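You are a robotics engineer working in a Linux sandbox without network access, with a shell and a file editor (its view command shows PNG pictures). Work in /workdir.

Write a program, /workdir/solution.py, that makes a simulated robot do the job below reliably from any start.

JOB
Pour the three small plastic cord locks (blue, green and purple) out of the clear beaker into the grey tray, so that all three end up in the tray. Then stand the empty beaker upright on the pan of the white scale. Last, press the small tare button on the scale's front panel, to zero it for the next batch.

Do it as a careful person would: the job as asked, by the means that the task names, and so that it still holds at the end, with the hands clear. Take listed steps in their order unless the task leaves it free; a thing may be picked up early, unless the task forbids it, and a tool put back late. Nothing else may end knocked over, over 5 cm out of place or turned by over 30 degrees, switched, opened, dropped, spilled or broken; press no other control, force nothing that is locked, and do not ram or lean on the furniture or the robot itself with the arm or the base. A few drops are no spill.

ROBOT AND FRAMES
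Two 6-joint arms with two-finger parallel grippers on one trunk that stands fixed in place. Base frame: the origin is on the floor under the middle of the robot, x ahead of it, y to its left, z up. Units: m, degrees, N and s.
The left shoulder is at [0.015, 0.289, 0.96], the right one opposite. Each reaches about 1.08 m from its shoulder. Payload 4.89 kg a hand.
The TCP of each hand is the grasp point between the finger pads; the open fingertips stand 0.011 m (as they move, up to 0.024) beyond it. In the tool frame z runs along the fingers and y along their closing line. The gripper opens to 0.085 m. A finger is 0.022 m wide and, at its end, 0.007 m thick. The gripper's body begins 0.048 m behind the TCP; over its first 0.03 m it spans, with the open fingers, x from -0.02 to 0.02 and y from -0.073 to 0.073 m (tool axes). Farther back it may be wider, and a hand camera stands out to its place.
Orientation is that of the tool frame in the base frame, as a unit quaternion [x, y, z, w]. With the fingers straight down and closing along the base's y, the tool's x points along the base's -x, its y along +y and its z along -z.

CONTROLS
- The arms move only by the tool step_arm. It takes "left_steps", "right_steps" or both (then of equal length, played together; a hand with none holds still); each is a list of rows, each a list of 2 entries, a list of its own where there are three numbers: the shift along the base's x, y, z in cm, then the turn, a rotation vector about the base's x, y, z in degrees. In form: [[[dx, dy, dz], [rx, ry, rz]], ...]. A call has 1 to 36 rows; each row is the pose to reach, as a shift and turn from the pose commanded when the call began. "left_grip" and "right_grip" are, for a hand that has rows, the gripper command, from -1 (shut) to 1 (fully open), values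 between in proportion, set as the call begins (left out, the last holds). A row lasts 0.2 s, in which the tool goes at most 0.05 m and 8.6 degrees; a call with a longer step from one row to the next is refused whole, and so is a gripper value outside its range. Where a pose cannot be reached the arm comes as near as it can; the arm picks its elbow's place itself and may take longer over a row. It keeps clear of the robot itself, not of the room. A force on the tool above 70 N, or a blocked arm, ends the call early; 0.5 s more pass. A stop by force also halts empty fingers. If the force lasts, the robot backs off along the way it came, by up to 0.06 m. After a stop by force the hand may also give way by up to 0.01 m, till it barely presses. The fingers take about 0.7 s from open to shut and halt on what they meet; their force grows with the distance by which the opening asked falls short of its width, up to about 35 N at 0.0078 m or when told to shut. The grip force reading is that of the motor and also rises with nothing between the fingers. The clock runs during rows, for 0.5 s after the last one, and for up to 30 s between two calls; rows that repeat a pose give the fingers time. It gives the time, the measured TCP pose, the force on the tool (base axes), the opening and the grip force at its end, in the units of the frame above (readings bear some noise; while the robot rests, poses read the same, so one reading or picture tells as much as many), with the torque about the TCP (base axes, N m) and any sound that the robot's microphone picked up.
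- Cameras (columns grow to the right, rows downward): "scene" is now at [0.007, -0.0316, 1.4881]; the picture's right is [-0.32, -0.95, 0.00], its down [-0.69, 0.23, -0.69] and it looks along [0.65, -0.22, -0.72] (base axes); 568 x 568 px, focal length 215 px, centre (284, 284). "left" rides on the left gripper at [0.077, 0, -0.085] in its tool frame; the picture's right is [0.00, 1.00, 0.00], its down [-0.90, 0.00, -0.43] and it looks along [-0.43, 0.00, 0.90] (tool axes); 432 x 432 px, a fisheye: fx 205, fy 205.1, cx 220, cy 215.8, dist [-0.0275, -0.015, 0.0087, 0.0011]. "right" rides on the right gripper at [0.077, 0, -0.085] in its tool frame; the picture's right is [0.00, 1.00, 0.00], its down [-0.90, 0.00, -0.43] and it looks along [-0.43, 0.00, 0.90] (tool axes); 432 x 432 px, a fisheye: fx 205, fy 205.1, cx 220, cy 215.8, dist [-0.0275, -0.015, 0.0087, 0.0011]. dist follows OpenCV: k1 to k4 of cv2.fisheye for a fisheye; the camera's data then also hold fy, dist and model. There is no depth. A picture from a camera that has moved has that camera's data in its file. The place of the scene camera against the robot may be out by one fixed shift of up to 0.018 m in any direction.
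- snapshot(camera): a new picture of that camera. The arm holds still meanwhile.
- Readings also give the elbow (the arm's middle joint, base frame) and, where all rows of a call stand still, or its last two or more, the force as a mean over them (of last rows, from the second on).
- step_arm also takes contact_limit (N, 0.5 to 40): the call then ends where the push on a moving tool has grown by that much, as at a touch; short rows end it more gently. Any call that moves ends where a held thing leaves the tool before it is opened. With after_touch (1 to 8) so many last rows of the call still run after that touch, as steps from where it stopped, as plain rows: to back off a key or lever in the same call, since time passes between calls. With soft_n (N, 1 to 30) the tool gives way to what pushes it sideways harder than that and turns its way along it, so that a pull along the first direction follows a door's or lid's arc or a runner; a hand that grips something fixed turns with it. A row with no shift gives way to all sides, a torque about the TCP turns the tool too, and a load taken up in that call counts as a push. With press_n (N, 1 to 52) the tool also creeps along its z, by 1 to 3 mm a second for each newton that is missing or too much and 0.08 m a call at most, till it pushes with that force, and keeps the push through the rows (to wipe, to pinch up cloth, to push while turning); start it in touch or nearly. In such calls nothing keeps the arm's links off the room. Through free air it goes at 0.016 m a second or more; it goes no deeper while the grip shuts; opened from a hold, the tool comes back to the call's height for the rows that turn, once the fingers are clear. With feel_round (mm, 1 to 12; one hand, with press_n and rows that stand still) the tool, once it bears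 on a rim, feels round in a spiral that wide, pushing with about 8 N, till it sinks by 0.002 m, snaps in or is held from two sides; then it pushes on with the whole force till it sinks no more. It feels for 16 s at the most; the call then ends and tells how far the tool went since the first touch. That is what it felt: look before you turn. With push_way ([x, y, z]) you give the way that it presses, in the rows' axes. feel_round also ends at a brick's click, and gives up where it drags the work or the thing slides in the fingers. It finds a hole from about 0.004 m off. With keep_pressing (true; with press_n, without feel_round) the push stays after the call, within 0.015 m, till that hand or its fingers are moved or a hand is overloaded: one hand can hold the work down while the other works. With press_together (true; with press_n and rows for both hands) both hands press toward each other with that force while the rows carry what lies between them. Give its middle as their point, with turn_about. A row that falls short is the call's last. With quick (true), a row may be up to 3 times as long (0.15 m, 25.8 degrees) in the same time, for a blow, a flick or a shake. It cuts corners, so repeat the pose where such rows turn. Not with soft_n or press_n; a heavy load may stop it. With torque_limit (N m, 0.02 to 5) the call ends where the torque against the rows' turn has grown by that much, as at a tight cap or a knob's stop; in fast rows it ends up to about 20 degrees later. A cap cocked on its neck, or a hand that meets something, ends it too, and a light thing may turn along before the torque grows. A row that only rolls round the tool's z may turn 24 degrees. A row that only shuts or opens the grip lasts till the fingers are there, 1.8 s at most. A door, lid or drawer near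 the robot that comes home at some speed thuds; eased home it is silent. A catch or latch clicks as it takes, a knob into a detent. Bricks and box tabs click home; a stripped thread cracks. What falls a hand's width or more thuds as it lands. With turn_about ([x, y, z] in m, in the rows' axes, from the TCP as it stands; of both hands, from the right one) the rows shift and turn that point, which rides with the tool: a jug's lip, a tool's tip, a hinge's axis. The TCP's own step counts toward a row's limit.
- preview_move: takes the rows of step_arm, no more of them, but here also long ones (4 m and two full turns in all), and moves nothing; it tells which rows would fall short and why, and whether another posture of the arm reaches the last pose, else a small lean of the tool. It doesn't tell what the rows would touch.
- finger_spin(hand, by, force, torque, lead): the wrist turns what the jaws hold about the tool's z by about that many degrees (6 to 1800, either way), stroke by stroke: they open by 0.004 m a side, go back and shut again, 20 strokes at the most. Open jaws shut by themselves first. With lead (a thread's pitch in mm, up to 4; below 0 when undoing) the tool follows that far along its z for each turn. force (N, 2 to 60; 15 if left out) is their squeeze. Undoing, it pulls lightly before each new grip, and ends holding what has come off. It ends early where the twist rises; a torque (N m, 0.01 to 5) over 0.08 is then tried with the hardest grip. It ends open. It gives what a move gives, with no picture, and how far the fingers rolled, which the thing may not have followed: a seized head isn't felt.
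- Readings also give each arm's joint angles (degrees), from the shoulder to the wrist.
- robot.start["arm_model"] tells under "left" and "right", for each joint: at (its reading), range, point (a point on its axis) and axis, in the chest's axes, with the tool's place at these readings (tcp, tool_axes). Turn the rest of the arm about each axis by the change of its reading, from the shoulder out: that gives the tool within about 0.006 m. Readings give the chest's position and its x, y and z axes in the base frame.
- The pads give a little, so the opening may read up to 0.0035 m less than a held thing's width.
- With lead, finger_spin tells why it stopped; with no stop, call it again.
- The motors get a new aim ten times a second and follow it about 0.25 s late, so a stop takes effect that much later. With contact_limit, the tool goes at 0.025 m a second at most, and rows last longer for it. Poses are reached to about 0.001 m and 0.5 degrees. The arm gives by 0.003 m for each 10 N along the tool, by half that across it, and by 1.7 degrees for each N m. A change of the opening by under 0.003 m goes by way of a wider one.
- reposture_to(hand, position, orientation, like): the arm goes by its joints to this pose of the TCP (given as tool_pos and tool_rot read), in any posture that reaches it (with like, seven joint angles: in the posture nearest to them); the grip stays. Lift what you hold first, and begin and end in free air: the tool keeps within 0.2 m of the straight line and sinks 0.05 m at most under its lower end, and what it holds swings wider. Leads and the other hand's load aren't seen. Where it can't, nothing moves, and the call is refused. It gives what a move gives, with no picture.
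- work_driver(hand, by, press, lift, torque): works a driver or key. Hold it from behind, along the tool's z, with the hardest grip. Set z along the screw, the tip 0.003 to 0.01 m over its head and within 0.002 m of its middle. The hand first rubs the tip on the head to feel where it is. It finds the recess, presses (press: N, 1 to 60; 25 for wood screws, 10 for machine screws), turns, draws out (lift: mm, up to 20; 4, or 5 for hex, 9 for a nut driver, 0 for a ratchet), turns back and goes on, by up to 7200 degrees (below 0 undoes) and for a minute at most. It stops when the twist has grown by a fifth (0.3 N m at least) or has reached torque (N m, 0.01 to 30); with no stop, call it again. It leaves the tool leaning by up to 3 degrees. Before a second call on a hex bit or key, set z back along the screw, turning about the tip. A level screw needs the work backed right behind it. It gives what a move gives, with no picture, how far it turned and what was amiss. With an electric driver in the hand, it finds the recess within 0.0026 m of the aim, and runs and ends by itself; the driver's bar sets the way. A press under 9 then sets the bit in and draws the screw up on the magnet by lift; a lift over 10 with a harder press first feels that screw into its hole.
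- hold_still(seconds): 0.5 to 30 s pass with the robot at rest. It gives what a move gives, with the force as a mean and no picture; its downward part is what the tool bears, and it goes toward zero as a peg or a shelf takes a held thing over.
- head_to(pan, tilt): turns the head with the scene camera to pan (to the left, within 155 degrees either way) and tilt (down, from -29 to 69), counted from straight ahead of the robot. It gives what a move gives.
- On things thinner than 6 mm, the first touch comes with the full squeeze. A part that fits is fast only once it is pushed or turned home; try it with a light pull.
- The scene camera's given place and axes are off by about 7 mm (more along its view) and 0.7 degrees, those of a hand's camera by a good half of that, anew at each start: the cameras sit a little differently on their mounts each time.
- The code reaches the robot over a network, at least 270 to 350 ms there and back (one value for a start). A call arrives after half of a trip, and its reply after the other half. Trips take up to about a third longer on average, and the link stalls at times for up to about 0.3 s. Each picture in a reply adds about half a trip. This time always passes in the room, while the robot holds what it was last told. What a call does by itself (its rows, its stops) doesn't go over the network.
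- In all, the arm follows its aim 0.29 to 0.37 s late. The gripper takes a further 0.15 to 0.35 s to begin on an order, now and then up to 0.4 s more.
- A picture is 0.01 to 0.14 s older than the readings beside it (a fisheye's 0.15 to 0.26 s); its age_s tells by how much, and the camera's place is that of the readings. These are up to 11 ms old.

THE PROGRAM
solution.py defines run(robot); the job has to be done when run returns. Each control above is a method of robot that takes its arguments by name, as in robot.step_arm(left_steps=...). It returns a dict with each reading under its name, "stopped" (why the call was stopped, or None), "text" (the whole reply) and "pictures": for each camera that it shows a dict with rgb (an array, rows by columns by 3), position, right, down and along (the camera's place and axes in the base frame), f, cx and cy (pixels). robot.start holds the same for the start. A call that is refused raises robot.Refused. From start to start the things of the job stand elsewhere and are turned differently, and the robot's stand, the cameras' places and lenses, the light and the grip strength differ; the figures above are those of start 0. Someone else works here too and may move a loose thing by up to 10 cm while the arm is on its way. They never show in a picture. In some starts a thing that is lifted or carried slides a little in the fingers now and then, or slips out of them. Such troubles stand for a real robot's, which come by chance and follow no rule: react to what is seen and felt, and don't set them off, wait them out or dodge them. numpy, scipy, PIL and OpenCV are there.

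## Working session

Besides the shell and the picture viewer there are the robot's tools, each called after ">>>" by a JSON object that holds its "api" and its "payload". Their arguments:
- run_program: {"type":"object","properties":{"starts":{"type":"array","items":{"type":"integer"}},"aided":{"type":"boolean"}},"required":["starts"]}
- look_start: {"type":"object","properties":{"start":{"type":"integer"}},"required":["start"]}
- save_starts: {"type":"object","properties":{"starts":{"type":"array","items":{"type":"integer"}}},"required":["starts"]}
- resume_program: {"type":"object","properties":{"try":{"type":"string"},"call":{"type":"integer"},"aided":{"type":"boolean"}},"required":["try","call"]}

Start 0 reads:
t: 0.0
left_tool_pos: [0.5493, 0.1112, 1.1291]
left_tool_rot: [0.0, 1.0, 0.0, 0.0]
left_contact_force: [1.3, 0.4, -0.4]
left_moment: [-0.01, 0.0, 0.01]
left_finger_gap: 0.085
left_grasp_force: 0.1
left_joint angles: [18.8, 9.6, 0.0, 81.6, 91.2, 90.0, 18.8]
left_elbow: [0.1242, 0.3902, 1.3793]
right_tool_pos: [0.4876, -0.2763, 1.2284]
right_tool_rot: [0.0, 1.0, 0.0, 0.0]
right_contact_force: [-0.6, 0.5, 0.1]
right_moment: [-0.01, -0.01, -0.02]
right_finger_gap: 0.0853
right_grasp_force: 0.0
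right_joint angles: [1.3, -6.9, 0.0, 83.8, 76.9, 90.0, 1.3]
right_elbow: [0.0095, -0.4133, 1.3829]
chest position: [-0.0, -0.0, 0.96]
chest axes: [[1.0, -0.0002, 0.0], [0.0002, 1.0, 0.0], [0.0, 0.0, 1.0]]
head pan, tilt: [-18.7, 46.4]
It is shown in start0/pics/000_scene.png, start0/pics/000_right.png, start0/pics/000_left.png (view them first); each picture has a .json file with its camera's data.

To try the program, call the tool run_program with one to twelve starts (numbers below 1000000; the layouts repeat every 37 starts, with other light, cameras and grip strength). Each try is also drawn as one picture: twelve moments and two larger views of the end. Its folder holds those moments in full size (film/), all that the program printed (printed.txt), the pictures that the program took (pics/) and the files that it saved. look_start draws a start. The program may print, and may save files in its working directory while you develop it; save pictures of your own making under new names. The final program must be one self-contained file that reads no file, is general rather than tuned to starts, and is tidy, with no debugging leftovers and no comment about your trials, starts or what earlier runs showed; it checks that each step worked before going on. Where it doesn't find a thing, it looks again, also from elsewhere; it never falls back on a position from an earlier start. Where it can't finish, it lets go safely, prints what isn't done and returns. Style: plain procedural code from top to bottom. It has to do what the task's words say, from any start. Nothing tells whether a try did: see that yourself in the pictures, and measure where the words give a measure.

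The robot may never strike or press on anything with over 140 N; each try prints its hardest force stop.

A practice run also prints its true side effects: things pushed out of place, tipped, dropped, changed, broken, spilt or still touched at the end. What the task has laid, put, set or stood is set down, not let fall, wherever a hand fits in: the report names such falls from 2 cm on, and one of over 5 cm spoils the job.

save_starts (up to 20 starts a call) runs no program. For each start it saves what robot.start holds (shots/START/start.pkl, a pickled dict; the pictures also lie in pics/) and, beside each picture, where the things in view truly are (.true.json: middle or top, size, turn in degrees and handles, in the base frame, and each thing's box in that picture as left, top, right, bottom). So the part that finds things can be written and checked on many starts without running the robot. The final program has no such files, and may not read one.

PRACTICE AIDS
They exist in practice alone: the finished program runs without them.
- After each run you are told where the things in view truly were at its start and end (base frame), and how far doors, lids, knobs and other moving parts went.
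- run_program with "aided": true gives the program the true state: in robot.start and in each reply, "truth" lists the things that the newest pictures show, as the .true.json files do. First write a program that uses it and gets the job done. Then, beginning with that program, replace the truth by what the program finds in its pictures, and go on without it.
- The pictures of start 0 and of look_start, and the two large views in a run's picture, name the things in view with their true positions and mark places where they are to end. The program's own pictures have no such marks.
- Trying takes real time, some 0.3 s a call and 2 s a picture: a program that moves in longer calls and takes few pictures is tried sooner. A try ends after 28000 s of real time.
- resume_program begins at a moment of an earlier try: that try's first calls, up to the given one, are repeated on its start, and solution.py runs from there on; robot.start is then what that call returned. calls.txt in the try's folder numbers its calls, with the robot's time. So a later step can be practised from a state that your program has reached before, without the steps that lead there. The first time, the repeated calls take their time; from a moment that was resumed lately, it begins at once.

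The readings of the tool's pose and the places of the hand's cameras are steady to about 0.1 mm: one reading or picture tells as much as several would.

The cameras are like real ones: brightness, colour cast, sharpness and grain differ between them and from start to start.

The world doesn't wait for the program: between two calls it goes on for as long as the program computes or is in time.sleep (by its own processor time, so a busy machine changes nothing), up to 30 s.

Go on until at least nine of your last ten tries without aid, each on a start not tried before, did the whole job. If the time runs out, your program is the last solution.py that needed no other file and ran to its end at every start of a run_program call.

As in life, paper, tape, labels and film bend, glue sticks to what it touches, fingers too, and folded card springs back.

```bash
cd /workdir; ls -laR . | head -50; cat start0/pics/*.json; nproc; python3 -c "import cv2, scipy, numpy; print(cv2.__version__, scipy.__version__, numpy.__version__)"; pip list 2>/dev/null
```

```text
.:
total 16
drwxr-xr-x  4 agent agent 4096 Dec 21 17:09 .
drwxr-xr-x 22 root  root  4096 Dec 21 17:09 ..
drwxr-xr-x  2 agent agent 4096 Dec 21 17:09 pics
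drwxr-xr-x  3 agent agent 4096 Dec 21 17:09 start0

./pics:
total 8
drwxr-xr-x 2 agent agent 4096 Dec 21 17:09 .
drwxr-xr-x 4 agent agent 4096 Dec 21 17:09 ..

./start0:
total 12
drwxr-xr-x 3 agent agent 4096 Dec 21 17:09 .
drwxr-xr-x 4 agent agent 4096 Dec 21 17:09 ..
drwxr-xr-x 2 agent agent 4096 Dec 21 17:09 pics

./start0/pics:
total 944
drwxr-xr-x 2 agent agent   4096 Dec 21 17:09 .
drwxr-xr-x 3 agent agent   4096 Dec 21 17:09 ..
-rw-r--r-- 1 agent agent    272 Jan  1  1970 000_left.json
-rw-r--r-- 1 agent agent 239287 Jan  1  1970 000_left.png
-rw-r--r-- 1 agent agent    272 Jan  1  1970 000_right.json
-rw-r--r-- 1 agent agent 233500 Jan  1  1970 000_right.png
-rw-r--r-- 1 agent agent    199 Jan  1  1970 000_scene.json
-rw-r--r-- 1 agent agent 465432 Jan  1  1970 000_scene.png
{"position": [0.4714, 0.1116, 1.2132], "right": [0.0012, 1.0, 0.0002], "down": [0.9027, -0.0012, 0.4304], "along": [0.4304, -0.0003, -0.9027], "f": 205.0, "cx": 220.0, "cy": 215.8, "fy": 205.1, "dist": [-0.0275, -0.015, 0.0087, 0.0011], "model": "fisheye", "age_s": 0.245}{"position": [0.4113, -0.2762, 1.3132], "right": [0.0013, 1.0, 0.0008], "down": [0.9028, -0.0016, 0.4301], "along": [0.4301, 0.0003, -0.9028], "f": 205.0, "cx": 220.0, "cy": 215.8, "fy": 205.1, "dist": [-0.0275, -0.015, 0.0087, 0.0011], "model": "fisheye", "age_s": 0.233}{"position": [0.007, -0.0316, 1.4881], "right": [-0.3214, -0.9469, 0.0], "down": [-0.6857, 0.2328, -0.6896], "along": [0.6531, -0.2217, -0.7241], "f": 215.2, "cx": 284.0, "cy": 284.0, "age_s": 0.097}2
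4.12.0 1.16.1 2.3.5
```

View /workdir/start0/pics/000_scene.png

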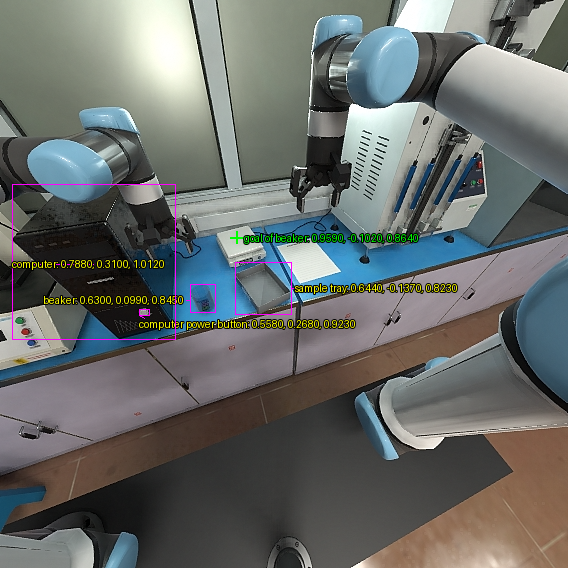

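View /workdir/start0/pics/000_right.png

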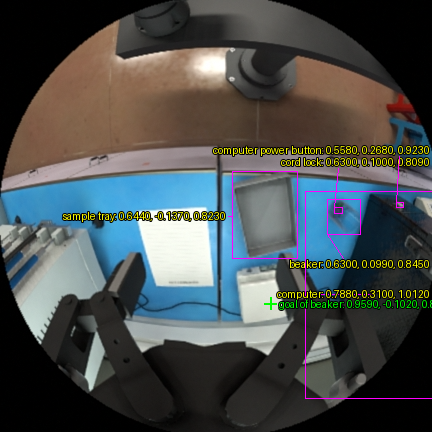

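View /workdir/start0/pics/000_left.png

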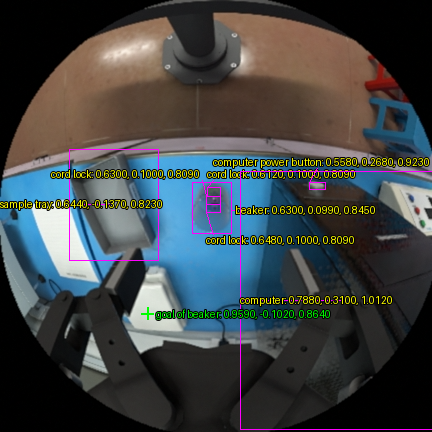

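>>> {"api": "save_starts", "payload": {"starts": [0,1,2,3,4,5,6,7,8,9,10,11,12,13,14,15,16,17,18,19]}}

```text
shots/0: start.pkl, pics/000_scene.true.json, pics/000_right.true.json, pics/000_left.true.json
shots/1: start.pkl, pics/000_scene.true.json, pics/000_right.true.json, pics/000_left.true.json
shots/2: start.pkl, pics/000_scene.true.json, pics/000_right.true.json, pics/000_left.true.json
shots/3: start.pkl, pics/000_scene.true.json, pics/000_right.true.json, pics/000_left.true.json
shots/4: start.pkl, pics/000_scene.true.json, pics/000_right.true.json, pics/000_left.true.json
shots/5: start.pkl, pics/000_scene.true.json, pics/000_right.true.json, pics/000_left.true.json
shots/6: start.pkl, pics/000_scene.true.json, pics/000_right.true.json, pics/000_left.true.json
shots/7: start.pkl, pics/000_scene.true.json, pics/000_right.true.json, pics/000_left.true.json
shots/8: start.pkl, pics/000_scene.true.json, pics/000_right.true.json, pics/000_left.true.json
shots/9: start.pkl, pics/000_scene.true.json, pics/000_right.true.json, pics/000_left.true.json
shots/10: start.pkl, pics/000_scene.true.json, pics/000_right.true.json, pics/000_left.true.json
shots/11: start.pkl, pics/000_scene.true.json, pics/000_right.true.json, pics/000_left.true.json
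shots/12: start.pkl, pics/000_scene.true.json, pics/000_right.true.json, pics/000_left.true.json
shots/13: start.pkl, pics/000_scene.true.json, pics/000_right.true.json, pics/000_left.true.json
shots/14: start.pkl, pics/000_scene.true.json, pics/000_right.true.json, pics/000_left.true.json
shots/15: start.pkl, pics/000_scene.true.json, pics/000_right.true.json, pics/000_left.true.json
shots/16: start.pkl, pics/000_scene.true.json, pics/000_right.true.json, pics/000_left.true.json
shots/17: start.pkl, pics/000_scene.true.json, pics/000_right.true.json, pics/000_left.true.json
shots/18: start.pkl, pics/000_scene.true.json, pics/000_right.true.json, pics/000_left.true.json
shots/19: start.pkl, pics/000_scene.true.json, pics/000_right.true.json, pics/000_left.true.json
```

```bash
cd /workdir; ls -R shots/0; for f in shots/0/pics/*.true.json; do echo $f; cat $f; echo; done; python3 -c "
import pickle
d=pickle.load(open('shots/0/start.pkl','rb'))
for k,v in d.items():
    if k=='pictures':
        for c,p in v.items(): print(c,{a:(b if a!='rgb' else b.shape) for a,b in p.items()})
    else: print(k,repr(v))
"
```

```text
shots/0:
pics
start.pkl

shots/0/pics:
000_left.json
000_left.png
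000_left.true.json
000_right.json
000_right.png
000_right.true.json
000_scene.json
000_scene.png
000_scene.true.json
shots/0/pics/000_left.true.json
{"time_s": 0.0, "things": [{"name": "beaker", "centre": [0.63, 0.099, 0.845], "size": [0.07, 0.07, 0.09], "yaw": -90.0, "tilt": 0, "foot_top_z": [0.8, 0.89], "box": [192, 182, 231, 233]}, {"name": "sample tray", "centre": [0.644, -0.137, 0.823], "size": [0.22, 0.15, 0.045], "yaw": -166.0, "tilt": 0, "foot_top_z": [0.8, 0.846], "box": [69, 149, 158, 260]}, {"name": "cord lock", "centre": [0.612, 0.1, 0.809], "size": [0.028, 0.017, 0.011], "yaw": -92.0, "tilt": 0, "foot_top_z": [0.804, 0.815], "box": [207, 187, 220, 196]}, {"name": "cord lock", "centre": [0.63, 0.1, 0.809], "size": [0.028, 0.017, 0.011], "yaw": -90.0, "tilt": 0, "foot_top_z": [0.804, 0.815], "box": [206, 196, 220, 204]}, {"name": "cord lock", "centre": [0.648, 0.1, 0.809], "size": [0.028, 0.017, 0.011], "yaw": -88.0, "tilt": 0, "foot_top_z": [0.804, 0.815], "box": [206, 204, 220, 212]}, {"name": "parts scale pan", "top": [0.959, -0.102, 0.864], "size": [0.16, 0.2], "yaw": -82.0}, {"name": "computer power button", "centre": [0.558, 0.268, 0.923], "handles": [[0.556, 0.268, 0.923]], "moves": "slides", "axis": [1.0, 0.0, 0.0], "now": -0.0, "shut_open": [0.0, 0.003], "box": [309, 182, 325, 189]}, {"name": "computer", "centre": [0.788, 0.31, 1.012], "size": [0.18, 0.445, 0.425], "yaw": -90.0, "tilt": 0, "foot_top_z": [0.8, 1.225], "box": [240, 171, 443, 429]}]}
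shots/0/pics/000_right.true.json
{"time_s": 0.0, "things": [{"name": "beaker", "centre": [0.63, 0.099, 0.845], "size": [0.07, 0.07, 0.09], "yaw": -90.0, "tilt": 0, "foot_top_z": [0.8, 0.89], "box": [327, 199, 360, 234]}, {"name": "sample tray", "centre": [0.644, -0.137, 0.823], "size": [0.22, 0.15, 0.045], "yaw": -166.0, "tilt": 0, "foot_top_z": [0.8, 0.846], "box": [232, 171, 297, 258]}, {"name": "cord lock", "centre": [0.612, 0.1, 0.809], "size": [0.028, 0.017, 0.011], "yaw": -92.0, "tilt": 0, "foot_top_z": [0.804, 0.815]}, {"name": "cord lock", "centre": [0.63, 0.1, 0.809], "size": [0.028, 0.017, 0.011], "yaw": -90.0, "tilt": 0, "foot_top_z": [0.804, 0.815], "box": [334, 207, 342, 213]}, {"name": "cord lock", "centre": [0.648, 0.1, 0.809], "size": [0.028, 0.017, 0.011], "yaw": -88.0, "tilt": 0, "foot_top_z": [0.804, 0.815]}, {"name": "parts scale pan", "top": [0.959, -0.102, 0.864], "size": [0.16, 0.2], "yaw": -82.0}, {"name": "computer power button", "centre": [0.558, 0.268, 0.923], "handles": [[0.556, 0.268, 0.923]], "moves": "slides", "axis": [1.0, 0.0, 0.0], "now": -0.0, "shut_open": [0.0, 0.003], "box": [396, 202, 403, 207]}, {"name": "computer", "centre": [0.788, 0.31, 1.012], "size": [0.18, 0.445, 0.425], "yaw": -90.0, "tilt": 0, "foot_top_z": [0.8, 1.225], "box": [305, 191, 443, 398]}]}
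shots/0/pics/000_scene.true.json
{"time_s": 0.0, "things": [{"name": "beaker", "centre": [0.63, 0.099, 0.845], "size": [0.07, 0.07, 0.09], "yaw": -90.0, "tilt": 0, "foot_top_z": [0.8, 0.89], "box": [190, 284, 215, 312]}, {"name": "sample tray", "centre": [0.644, -0.137, 0.823], "size": [0.22, 0.15, 0.045], "yaw": -166.0, "tilt": 0, "foot_top_z": [0.8, 0.846], "box": [235, 262, 291, 314]}, {"name": "cord lock", "centre": [0.612, 0.1, 0.809], "size": [0.028, 0.017, 0.011], "yaw": -92.0, "tilt": 0, "foot_top_z": [0.804, 0.815]}, {"name": "cord lock", "centre": [0.63, 0.1, 0.809], "size": [0.028, 0.017, 0.011], "yaw": -90.0, "tilt": 0, "foot_top_z": [0.804, 0.815]}, {"name": "cord lock", "centre": [0.648, 0.1, 0.809], "size": [0.028, 0.017, 0.011], "yaw": -88.0, "tilt": 0, "foot_top_z": [0.804, 0.815]}, {"name": "parts scale pan", "top": [0.959, -0.102, 0.864], "size": [0.16, 0.2], "yaw": -82.0}, {"name": "computer power button", "centre": [0.558, 0.268, 0.923], "handles": [[0.556, 0.268, 0.923]], "moves": "slides", "axis": [1.0, 0.0, 0.0], "now": -0.0, "shut_open": [0.0, 0.003], "box": [139, 309, 149, 315]}, {"name": "computer", "centre": [0.788, 0.31, 1.012], "size": [0.18, 0.445, 0.425], "yaw": -90.0, "tilt": 0, "foot_top_z": [0.8, 1.225], "box": [12, 184, 175, 339]}]}
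stopped None
text 't: 0.0\nleft_tool_pos: [0.5493, 0.1112, 1.1291]\nleft_tool_rot: [0.0, 1.0, 0.0, 0.0]\nleft_contact_force: [1.3, 0.4, -0.4]\nleft_moment: [-0.01, 0.0, 0.01]\nleft_finger_gap: 0.085\nleft_grasp_force: 0.1\nleft_joint angles: [18.8, 9.6, 0.0, 81.6, 91.2, 90.0, 18.8]\nleft_elbow: [0.1242, 0.3902, 1.3793]\nright_tool_pos: [0.4876, -0.2763, 1.2284]\nright_tool_rot: [0.0, 1.0, 0.0, 0.0]\nright_contact_force: [-0.6, 0.5, 0.1]\nright_moment: [-0.01, -0.01, -0.02]\nright_finger_gap: 0.0853\nright_grasp_force: 0.0\nright_joint angles: [1.3, -6.9, 0.0, 83.8, 76.9, 90.0, 1.3]\nright_elbow: [0.0095, -0.4133, 1.3829]\nchest position: [-0.0, -0.0, 0.96]\nchest axes: [[1.0, -0.0002, 0.0], [0.0002, 1.0, 0.0], [0.0, 0.0, 1.0]]\nhead pan, tilt: [-18.7, 46.4]'
t 0.0
left_tool_pos [0.5493, 0.1112, 1.1291]
left_tool_rot [0.0, 1.0, 0.0, 0.0]
left_contact_force [1.3, 0.4, -0.4]
left_moment [-0.01, 0.0, 0.01]
left_finger_gap 0.085
left_grasp_force 0.1
left_joint angles [18.8, 9.6, 0.0, 81.6, 91.2, 90.0, 18.8]
left_elbow [0.1242, 0.3902, 1.3793]
right_tool_pos [0.4876, -0.2763, 1.2284]
right_tool_rot [0.0, 1.0, 0.0, 0.0]
right_contact_force [-0.6, 0.5, 0.1]
right_moment [-0.01, -0.01, -0.02]
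right_finger_gap 0.0853
right_grasp_force 0.0
right_joint angles [1.3, -6.9, 0.0, 83.8, 76.9, 90.0, 1.3]
right_elbow [0.0095, -0.4133, 1.3829]
chest position [-0.0, -0.0, 0.96]
chest axes [[1.0, -0.0002, 0.0], [0.0002, 1.0, 0.0], [0.0, 0.0, 1.0]]
head pan, tilt [-18.7, 46.4]
scene {'position': array([ 0.007 , -0.0316,  1.4881]), 'right': array([-0.3214, -0.9469,  0.    ]), 'down': array([-0.6857,  0.2328, -0.6896]), 'along': array([ 0.6531, -0.2217, -0.7241]), 'f': 215.2, 'cx': 284.0, 'cy': 284.0, 'age_s': 0.097, 'rgb': (568, 568, 3)}
right {'position': array([ 0.4113, -0.2762,  1.3132]), 'right': array([1.3e-03, 1.0e+00, 8.0e-04]), 'down': array([ 0.9028, -0.0016,  0.4301]), 'along': array([ 4.301e-01,  3.000e-04, -9.028e-01]), 'f': 205.0, 'cx': 220.0, 'cy': 215.8, 'fy': 205.1, 'dist': array([-0.0275, -0.015 ,  0.0087,  0.0011]), 'model': 'fisheye', 'age_s': 0.233, 'rgb': (432, 432, 3)}
left {'position': array([0.4714, 0.1116, 1.2132]), 'right': array([1.2e-03, 1.0e+00, 2.0e-04]), 'down': array([ 0.9027, -0.0012,  0.4304]), 'along': array([ 4.304e-01, -3.000e-04, -9.027e-01]), 'f': 205.0, 'cx': 220.0, 'cy': 215.8, 'fy': 205.1, 'dist': array([-0.0275, -0.015 ,  0.0087,  0.0011]), 'model': 'fisheye', 'age_s': 0.245, 'rgb': (432, 432, 3)}
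arm_model {'left': {'at': [18.84, 9.59, 0.0, 81.55, 91.17, 89.99, 18.84], 'range': [[-170.0, 170.0], [-95.0, 112.0], [0.0, 0.0], [2.0, 164.0], [-66.0, 273.0], [-170.0, 170.0], [-175.0, 175.0]], 'point': [[0.06, 0.42, 0.0], [0.0154, 0.2894, 0.0], [0.0154, 0.2894, 0.0], [0.1248, 0.3905, 0.4191], [0.4957, 0.264, 0.4112], [0.4547, 0.1438, 0.4112], [0.5494, 0.1114, 0.3113]], 'axis': [[0.0, 0.0, -1.0], [0.3229, 0.9464, 0.0], [0.0, 0.0, 0.0], [0.3229, 0.9464, 0.0], [-0.3229, -0.9464, 0.0], [0.9464, -0.3229, 0.0004], [-0.0003, 0.0004, 1.0]], 'slides': [False, False, False, False, False, False, False], 'tcp': [0.5494, 0.1114, 0.1692], 'tool_axes': [[-1.0, 0.0, -0.0003], [0.0, 1.0, -0.0004], [0.0003, -0.0004, -1.0]]}, 'right': {'at': [1.3, -6.88, 0.0, 83.81, 76.93, 90.0, 1.31], 'range': [[-170.0, 170.0], [-95.0, 112.0], [0.0, 0.0], [2.0, 164.0], [-66.0, 273.0], [-170.0, 170.0], [-175.0, 175.0]], 'point': [[0.06, -0.42, 0.0], [0.0569, -0.282, 0.0], [0.0569, -0.282, 0.0], [0.009, -0.4142, 0.4219], [0.3907, -0.4055, 0.5106], [0.3878, -0.2785, 0.5106], [0.4878, -0.2762, 0.4106]], 'axis': [[0.0, 0.0, 1.0], [-0.0228, 0.9997, 0.0], [0.0, 0.0, 0.0], [-0.0228, 0.9997, 0.0], [0.0228, -0.9997, 0.0], [-0.9997, -0.0228, 0.0], [0.0, 0.0, -1.0]], 'slides': [False, False, False, False, False, False, False], 'tcp': [0.4878, -0.2762, 0.2685], 'tool_axes': [[-1.0, 0.0002, 0.0], [0.0002, 1.0, 0.0], [0.0, 0.0, -1.0]]}}
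```

>>> {"api": "save_starts", "payload": {"starts": [20,21,22,23,24,25,26,27,28,29,30,31,32,33,34,35,36]}}

```text
shots/20: start.pkl, pics/000_scene.true.json, pics/000_right.true.json, pics/000_left.true.json
shots/21: start.pkl, pics/000_scene.true.json, pics/000_right.true.json, pics/000_left.true.json
shots/22: start.pkl, pics/000_scene.true.json, pics/000_right.true.json, pics/000_left.true.json
shots/23: start.pkl, pics/000_scene.true.json, pics/000_right.true.json, pics/000_left.true.json
shots/24: start.pkl, pics/000_scene.true.json, pics/000_right.true.json, pics/000_left.true.json
shots/25: start.pkl, pics/000_scene.true.json, pics/000_right.true.json, pics/000_left.true.json
shots/26: start.pkl, pics/000_scene.true.json, pics/000_right.true.json, pics/000_left.true.json
shots/27: start.pkl, pics/000_scene.true.json, pics/000_right.true.json, pics/000_left.true.json
shots/28: start.pkl, pics/000_scene.true.json, pics/000_right.true.json, pics/000_left.true.json
shots/29: start.pkl, pics/000_scene.true.json, pics/000_right.true.json, pics/000_left.true.json
shots/30: start.pkl, pics/000_scene.true.json, pics/000_right.true.json, pics/000_left.true.json
shots/31: start.pkl, pics/000_scene.true.json, pics/000_right.true.json, pics/000_left.true.json
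shots/32: start.pkl, pics/000_scene.true.json, pics/000_right.true.json, pics/000_left.true.json
shots/33: start.pkl, pics/000_scene.true.json, pics/000_right.true.json, pics/000_left.true.json
shots/34: start.pkl, pics/000_scene.true.json, pics/000_right.true.json, pics/000_left.true.json
shots/35: start.pkl, pics/000_scene.true.json, pics/000_right.true.json, pics/000_left.true.json
shots/36: start.pkl, pics/000_scene.true.json, pics/000_right.true.json, pics/000_left.true.json
```

```bash
cd /workdir; cat > summ.py <<'E'
import pickle, json, glob, numpy as np
for s in range(37):
    d=pickle.load(open(f'shots/{s}/start.pkl','rb'))
    T={}
    for f in glob.glob(f'shots/{s}/pics/*.true.json'):
        for t in json.load(open(f))['things']:
            T.setdefault(t['name'],t)
    o=f"{s:2d} L{np.round(d['left_tool_pos'],2)} R{np.round(d['right_tool_pos'],2)} ch{d['chest position']} "
    for n,t in T.items():
        if n in('cord lock','computer power button'): continue
        o+=f"\n      {n}:{t.get('centre',t.get('top'))} {t.get('size')} y{t.get('yaw')}"
    print(o)
E
python3 summ.py
```

```text
 0 L[0.55 0.11 1.13] R[ 0.49 -0.28  1.23] ch[-0.0, -0.0, 0.96] 
      beaker:[0.63, 0.099, 0.845] [0.07, 0.07, 0.09] y-90.0
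      sample tray:[0.644, -0.137, 0.823] [0.22, 0.15, 0.045] y-166.0
      parts scale pan:[0.959, -0.102, 0.864] [0.16, 0.2] y-82.0
      computer:[0.788, 0.31, 1.012] [0.18, 0.445, 0.425] y-90.0
 1 L[0.5  0.25 1.19] R[ 0.52 -0.21  1.19] ch[0.0001, 0.0001, 0.9599] 
      beaker:[0.63, 0.149, 0.845] [0.07, 0.07, 0.09] y-90.0
      sample tray:[0.662, -0.095, 0.822] [0.22, 0.15, 0.045] y-124.0
      parts scale pan:[0.959, -0.052, 0.864] [0.16, 0.2] y-82.0
      computer:[0.788, 0.36, 1.012] [0.18, 0.445, 0.425] y-90.0
 2 L[0.5  0.26 1.18] R[ 0.54 -0.15  1.15] ch[-0.0, -0.0, 0.9599] 
      beaker:[0.63, 0.199, 0.845] [0.07, 0.07, 0.09] y-90.0
      sample tray:[0.629, -0.028, 0.823] [0.22, 0.15, 0.045] y172.0
      parts scale pan:[0.959, -0.002, 0.864] [0.16, 0.2] y-82.0
      computer:[0.788, 0.41, 1.012] [0.18, 0.445, 0.425] y-90.0
 3 L[0.46 0.1  1.19] R[ 0.51 -0.24  1.23] ch[-0.0003, -0.0001, 0.9599] 
      beaker:[0.68, 0.099, 0.845] [0.07, 0.07, 0.09] y-90.0
      sample tray:[0.707, -0.161, 0.822] [0.22, 0.15, 0.045] y-81.0
      parts scale pan:[1.009, -0.102, 0.864] [0.16, 0.2] y-82.0
 4 L[0.51 0.23 1.23] R[ 0.45 -0.16  1.23] ch[0.0001, 0.0001, 0.9601] 
      beaker:[0.68, 0.199, 0.845] [0.07, 0.07, 0.09] y-90.0
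      sample tray:[0.686, -0.059, 0.823] [0.22, 0.15, 0.045] y-106.0
      parts scale pan:[1.009, -0.002, 0.864] [0.16, 0.2] y-82.0
      computer:[0.838, 0.41, 1.012] [0.18, 0.445, 0.425] y-90.0
 5 L[0.51 0.23 1.17] R[ 0.54 -0.28  1.16] ch[-0.0001, -0.0, 0.9601] 
      beaker:[0.68, 0.149, 0.845] [0.07, 0.07, 0.09] y-90.0
      sample tray:[0.681, -0.128, 0.823] [0.22, 0.15, 0.045] y-11.0
      parts scale pan:[1.009, -0.052, 0.864] [0.16, 0.2] y-82.0
      computer:[0.838, 0.36, 1.012] [0.18, 0.445, 0.425] y-90.0
 6 L[0.51 0.23 1.21] R[ 0.52 -0.21  1.21] ch[-0.0, -0.0, 0.96] 
      beaker:[0.58, 0.199, 0.845] [0.07, 0.07, 0.09] y-90.0
      sample tray:[0.616, -0.046, 0.822] [0.22, 0.15, 0.045] y171.0
      parts scale pan:[0.909, -0.002, 0.864] [0.16, 0.2] y-82.0
      computer:[0.738, 0.41, 1.012] [0.18, 0.445, 0.425] y-90.0
 7 L[0.52 0.2  1.16] R[ 0.52 -0.22  1.21] ch[0.0002, 0.0001, 0.9599] 
      beaker:[0.68, 0.149, 0.845] [0.07, 0.07, 0.09] y-90.0
      sample tray:[0.674, -0.083, 0.823] [0.22, 0.15, 0.045] y21.0
      parts scale pan:[1.009, -0.052, 0.864] [0.16, 0.2] y-82.0
      computer:[0.838, 0.36, 1.012] [0.18, 0.445, 0.425] y-90.0
 8 L[0.44 0.18 1.23] R[ 0.44 -0.17  1.22] ch[0.0, -0.0002, 0.9602] 
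      beaker:[0.58, 0.149, 0.845] [0.07, 0.07, 0.09] y-90.0
      sample tray:[0.629, -0.109, 0.822] [0.22, 0.15, 0.045] y-2.0
      parts scale pan:[0.909, -0.052, 0.864] [0.16, 0.2] y-82.0
      computer:[0.738, 0.36, 1.012] [0.18, 0.445, 0.425] y-90.0
 9 L[0.53 0.18 1.18] R[ 0.51 -0.23  1.19] ch[-0.0002, -0.0001, 0.9602] 
      beaker:[0.63, 0.099, 0.845] [0.07, 0.07, 0.09] y-90.0
      sample tray:[0.635, -0.123, 0.823] [0.22, 0.15, 0.045] y-14.0
      parts scale pan:[0.959, -0.102, 0.864] [0.16, 0.2] y-82.0
      computer:[0.788, 0.31, 1.012] [0.18, 0.445, 0.425] y-90.0
10 L[0.53 0.19 1.17] R[ 0.5  -0.26  1.14] ch[0.0002, 0.0, 0.96] 
      beaker:[0.63, 0.149, 0.845] [0.07, 0.07, 0.09] y-90.0
      sample tray:[0.668, -0.1, 0.822] [0.22, 0.15, 0.045] y-97.0
      parts scale pan:[0.959, -0.052, 0.864] [0.16, 0.2] y-82.0
      computer:[0.788, 0.36, 1.012] [0.18, 0.445, 0.425] y-90.0
      log sheet:[0.78, -0.35, 0.8] None yNone
11 L[0.43 0.19 1.15] R[ 0.52 -0.22  1.15] ch[0.0, -0.0001, 0.96] 
      beaker:[0.58, 0.149, 0.845] [0.07, 0.07, 0.09] y-90.0
      sample tray:[0.604, -0.082, 0.823] [0.22, 0.15, 0.045] y-130.0
      parts scale pan:[0.909, -0.052, 0.864] [0.16, 0.2] y-82.0
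      computer:[0.738, 0.36, 1.012] [0.18, 0.445, 0.425] y-90.0
      log sheet:[0.73, -0.35, 0.8] None yNone
12 L[0.44 0.19 1.16] R[ 0.51 -0.23  1.21] ch[-0.0, -0.0, 0.9601] 
      beaker:[0.58, 0.149, 0.845] [0.07, 0.07, 0.09] y-90.0
      sample tray:[0.609, -0.091, 0.822] [0.22, 0.15, 0.045] y108.0
      parts scale pan:[0.909, -0.052, 0.864] [0.16, 0.2] y-82.0
      computer:[0.738, 0.36, 1.012] [0.18, 0.445, 0.425] y-90.0
13 L[0.51 0.23 1.15] R[ 0.54 -0.26  1.16] ch[-0.0001, -0.0, 0.9599] 
      beaker:[0.68, 0.149, 0.845] [0.07, 0.07, 0.09] y-90.0
      sample tray:[0.698, -0.088, 0.823] [0.22, 0.15, 0.045] y-22.0
      parts scale pan:[1.009, -0.052, 0.864] [0.16, 0.2] y-82.0
      computer:[0.838, 0.36, 1.012] [0.18, 0.445, 0.425] y-90.0
14 L[0.51 0.24 1.21] R[ 0.51 -0.24  1.18] ch[0.0, 0.0001, 0.9599] 
      beaker:[0.68, 0.199, 0.845] [0.07, 0.07, 0.09] y-90.0
      sample tray:[0.721, -0.051, 0.822] [0.22, 0.15, 0.045] y-96.0
      parts scale pan:[1.009, -0.002, 0.864] [0.16, 0.2] y-82.0
      computer:[0.838, 0.41, 1.012] [0.18, 0.445, 0.425] y-90.0
15 L[0.45 0.16 1.23] R[ 0.51 -0.24  1.2 ] ch[-0.0001, 0.0001, 0.9599] 
      beaker:[0.58, 0.149, 0.845] [0.07, 0.07, 0.09] y-90.0
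      sample tray:[0.582, -0.071, 0.823] [0.22, 0.15, 0.045] y-34.0
      parts scale pan:[0.909, -0.052, 0.864] [0.16, 0.2] y-82.0
      computer:[0.738, 0.36, 1.012] [0.18, 0.445, 0.425] y-90.0
16 L[0.46 0.13 1.23] R[ 0.55 -0.24  1.18] ch[-0.0, -0.0, 0.96] 
      beaker:[0.63, 0.149, 0.845] [0.07, 0.07, 0.09] y-90.0
      sample tray:[0.672, -0.093, 0.822] [0.22, 0.15, 0.045] y39.0
      parts scale pan:[0.959, -0.052, 0.864] [0.16, 0.2] y-82.0
17 L[0.38 0.09 1.23] R[ 0.43 -0.2   1.23] ch[0.0001, 0.0, 0.9602] 
      beaker:[0.63, 0.099, 0.845] [0.07, 0.07, 0.09] y-90.0
      sample tray:[0.659, -0.144, 0.822] [0.22, 0.15, 0.045] y84.0
      parts scale pan:[0.959, -0.102, 0.864] [0.16, 0.2] y-82.0
18 L[0.49 0.27 1.22] R[ 0.44 -0.16  1.23] ch[0.0001, -0.0, 0.96] 
      beaker:[0.68, 0.199, 0.845] [0.07, 0.07, 0.09] y-90.0
      sample tray:[0.726, -0.048, 0.822] [0.22, 0.15, 0.045] y117.0
      parts scale pan:[1.009, -0.002, 0.864] [0.16, 0.2] y-82.0
      computer:[0.838, 0.41, 1.012] [0.18, 0.445, 0.425] y-90.0
19 L[0.5  0.25 1.19] R[ 0.5  -0.25  1.21] ch[0.0, -0.0, 0.9599] 
      beaker:[0.68, 0.199, 0.845] [0.07, 0.07, 0.09] y-90.0
      sample tray:[0.731, -0.04, 0.822] [0.22, 0.15, 0.045] y112.0
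      parts scale pan:[1.009, -0.002, 0.864] [0.16, 0.2] y-82.0
      computer:[0.838, 0.41, 1.012] [0.18, 0.445, 0.425] y-90.0
20 L[0.53 0.17 1.15] R[ 0.53 -0.28  1.14] ch[0.0001, -0.0, 0.9601] 
      beaker:[0.63, 0.149, 0.845] [0.07, 0.07, 0.09] y-90.0
      sample tray:[0.618, -0.088, 0.823] [0.22, 0.15, 0.045] y54.0
      parts scale pan:[0.959, -0.052, 0.864] [0.16, 0.2] y-82.0
      computer:[0.788, 0.36, 1.012] [0.18, 0.445, 0.425] y-90.0
      log sheet:[0.78, -0.35, 0.8] None yNone
21 L[0.44 0.17 1.23] R[ 0.5  -0.25  1.17] ch[-0.0002, 0.0001, 0.9599] 
      beaker:[0.63, 0.199, 0.845] [0.07, 0.07, 0.09] y-90.0
      sample tray:[0.634, -0.049, 0.823] [0.22, 0.15, 0.045] y42.0
      parts scale pan:[0.959, -0.002, 0.864] [0.16, 0.2] y-82.0
22 L[0.44 0.16 1.21] R[ 0.49 -0.28  1.2 ] ch[-0.0003, -0.0001, 0.9601] 
      beaker:[0.63, 0.149, 0.845] [0.07, 0.07, 0.09] y-90.0
      sample tray:[0.649, -0.101, 0.822] [0.22, 0.15, 0.045] y100.0
      parts scale pan:[0.959, -0.052, 0.864] [0.16, 0.2] y-82.0
      computer:[0.788, 0.36, 1.012] [0.18, 0.445, 0.425] y-90.0
23 L[0.49 0.27 1.22] R[ 0.45 -0.14  1.2 ] ch[-0.0001, 0.0001, 0.9602] 
      beaker:[0.68, 0.199, 0.845] [0.07, 0.07, 0.09] y-90.0
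      sample tray:[0.727, -0.023, 0.822] [0.22, 0.15, 0.045] y89.0
      parts scale pan:[1.009, -0.002, 0.864] [0.16, 0.2] y-82.0
      computer:[0.838, 0.41, 1.012] [0.18, 0.445, 0.425] y-90.0
24 L[0.55 0.25 1.18] R[ 0.45 -0.16  1.22] ch[-0.0, -0.0, 0.96] 
      beaker:[0.63, 0.199, 0.845] [0.07, 0.07, 0.09] y-90.0
      sample tray:[0.63, -0.04, 0.823] [0.22, 0.15, 0.045] y152.0
      parts scale pan:[0.959, -0.002, 0.864] [0.16, 0.2] y-82.0
      computer:[0.788, 0.41, 1.012] [0.18, 0.445, 0.425] y-90.0
25 L[0.53 0.19 1.19] R[ 0.54 -0.16  1.17] ch[0.0002, -0.0002, 0.96] 
      beaker:[0.63, 0.199, 0.845] [0.07, 0.07, 0.09] y-90.0
      sample tray:[0.615, -0.027, 0.823] [0.22, 0.15, 0.045] y-72.0
      parts scale pan:[0.959, -0.002, 0.864] [0.16, 0.2] y-82.0
      computer:[0.788, 0.41, 1.012] [0.18, 0.445, 0.425] y-90.0
26 L[0.51 0.23 1.2 ] R[ 0.44 -0.17  1.24] ch[-0.0001, -0.0, 0.96] 
      beaker:[0.63, 0.149, 0.845] [0.07, 0.07, 0.09] y-90.0
      sample tray:[0.647, -0.088, 0.823] [0.22, 0.15, 0.045] y-116.0
      parts scale pan:[0.959, -0.052, 0.864] [0.16, 0.2] y-82.0
      computer:[0.788, 0.36, 1.012] [0.18, 0.445, 0.425] y-90.0
27 L[0.52 0.2  1.21] R[ 0.45 -0.15  1.22] ch[-0.0, 0.0001, 0.9599] 
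      beaker:[0.58, 0.199, 0.845] [0.07, 0.07, 0.09] y-90.0
      sample tray:[0.59, -0.055, 0.823] [0.22, 0.15, 0.045] y110.0
      parts scale pan:[0.909, -0.002, 0.864] [0.16, 0.2] y-82.0
      computer:[0.738, 0.41, 1.012] [0.18, 0.445, 0.425] y-90.0
28 L[0.54 0.17 1.18] R[ 0.48 -0.29  1.2 ] ch[-0.0, -0.0001, 0.96] 
      beaker:[0.63, 0.099, 0.845] [0.07, 0.07, 0.09] y-90.0
      sample tray:[0.645, -0.132, 0.823] [0.22, 0.15, 0.045] y-59.0
      parts scale pan:[0.959, -0.102, 0.864] [0.16, 0.2] y-82.0
      computer:[0.788, 0.31, 1.012] [0.18, 0.445, 0.425] y-90.0
29 L[0.46 0.13 1.22] R[ 0.52 -0.2   1.15] ch[0.0001, 0.0002, 0.9599] 
      beaker:[0.58, 0.149, 0.845] [0.07, 0.07, 0.09] y-90.0
      sample tray:[0.568, -0.096, 0.823] [0.22, 0.15, 0.045] y-178.0
      parts scale pan:[0.909, -0.052, 0.864] [0.16, 0.2] y-82.0
      computer:[0.738, 0.36, 1.012] [0.18, 0.445, 0.425] y-90.0
      log sheet:[0.73, -0.35, 0.8] None yNone
30 L[0.49 0.27 1.14] R[ 0.54 -0.16  1.15] ch[0.0003, 0.0001, 0.9598] 
      beaker:[0.63, 0.199, 0.845] [0.07, 0.07, 0.09] y-90.0
      sample tray:[0.695, -0.048, 0.822] [0.22, 0.15, 0.045] y80.0
      parts scale pan:[0.959, -0.002, 0.864] [0.16, 0.2] y-82.0
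      computer:[0.788, 0.41, 1.012] [0.18, 0.445, 0.425] y-90.0
      log sheet:[0.78, -0.3, 0.8] None yNone
31 L[0.52 0.21 1.14] R[ 0.6  -0.22  1.14] ch[0.0, 0.0, 0.96] 
      beaker:[0.68, 0.199, 0.845] [0.07, 0.07, 0.09] y-90.0
      sample tray:[0.687, -0.025, 0.823] [0.22, 0.15, 0.045] y17.0
      parts scale pan:[1.009, -0.002, 0.864] [0.16, 0.2] y-82.0
      computer:[0.838, 0.41, 1.012] [0.18, 0.445, 0.425] y-90.0
      log sheet:[0.83, -0.3, 0.8] None yNone
32 L[0.6  0.24 1.14] R[ 0.52 -0.21  1.16] ch[-0.0, -0.0, 0.96] 
      beaker:[0.63, 0.199, 0.845] [0.07, 0.07, 0.09] y-90.0
      sample tray:[0.651, -0.054, 0.822] [0.22, 0.15, 0.045] y70.0
      parts scale pan:[0.959, -0.002, 0.864] [0.16, 0.2] y-82.0
      computer:[0.788, 0.41, 1.012] [0.18, 0.445, 0.425] y-90.0
33 L[0.53 0.17 1.19] R[ 0.49 -0.27  1.15] ch[0.0001, 0.0002, 0.9601] 
      beaker:[0.63, 0.149, 0.845] [0.07, 0.07, 0.09] y-90.0
      sample tray:[0.661, -0.11, 0.822] [0.22, 0.15, 0.045] y170.0
      parts scale pan:[0.959, -0.052, 0.864] [0.16, 0.2] y-82.0
      computer:[0.788, 0.36, 1.012] [0.18, 0.445, 0.425] y-90.0
34 L[0.51 0.24 1.17] R[ 0.61 -0.33  1.13] ch[0.0, -0.0001, 0.9598] 
      beaker:[0.68, 0.149, 0.845] [0.07, 0.07, 0.09] y-90.0
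      sample tray:[0.691, -0.085, 0.823] [0.22, 0.15, 0.045] y170.0
      parts scale pan:[1.009, -0.052, 0.864] [0.16, 0.2] y-82.0
      computer:[0.838, 0.36, 1.012] [0.18, 0.445, 0.425] y-90.0
      log sheet:[0.83, -0.35, 0.8] None yNone
35 L[0.54 0.17 1.15] R[ 0.49 -0.27  1.22] ch[0.0001, -0.0001, 0.96] 
      beaker:[0.58, 0.149, 0.845] [0.07, 0.07, 0.09] y-90.0
      sample tray:[0.579, -0.072, 0.823] [0.22, 0.15, 0.045] y63.0
      parts scale pan:[0.909, -0.052, 0.864] [0.16, 0.2] y-82.0
      computer:[0.738, 0.36, 1.012] [0.18, 0.445, 0.425] y-90.0
36 L[0.54 0.14 1.14] R[ 0.5  -0.25  1.16] ch[-0.0, 0.0001, 0.9598] 
      beaker:[0.63, 0.149, 0.845] [0.07, 0.07, 0.09] y-90.0
      sample tray:[0.674, -0.104, 0.822] [0.22, 0.15, 0.045] y94.0
      parts scale pan:[0.959, -0.052, 0.864] [0.16, 0.2] y-82.0
      computer:[0.788, 0.36, 1.012] [0.18, 0.445, 0.425] y-90.0
```

```bash
cd /workdir; cat > mont.py <<'E'
import pickle, numpy as np, cv2
ims=[]
for s in [0,1,3,5,6,17]:
    d=pickle.load(open(f'shots/{s}/start.pkl','rb'))
    im=d['pictures']['scene']['rgb']
    ims.append(im)
M=np.vstack([np.hstack(ims[:3]),np.hstack(ims[3:])])
cv2.imwrite('pics/m.png',M[...,::-1])
d=pickle.load(open(f'shots/0/start.pkl','rb'))
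im=d['pictures']['scene']['rgb'][190:360,130:360]
cv2.imwrite('pics/z.png',cv2.resize(im,None,fx=6,fy=6,interpolation=cv2.INTER_CUBIC)[...,::-1])
ims=[]
for s in [0,1,6]:
    d=pickle.load(open(f'shots/{s}/start.pkl','rb'))
    ims.append(np.vstack([cv2.resize(d['pictures'][c]['rgb'],None,fx=1.5,fy=1.5,interpolation=cv2.INTER_CUBIC) for c in('left','right')]))
cv2.imwrite('pics/h.png',np.hstack(ims)[...,::-1])
E
python3 mont.py
```

```text
(no output)
```

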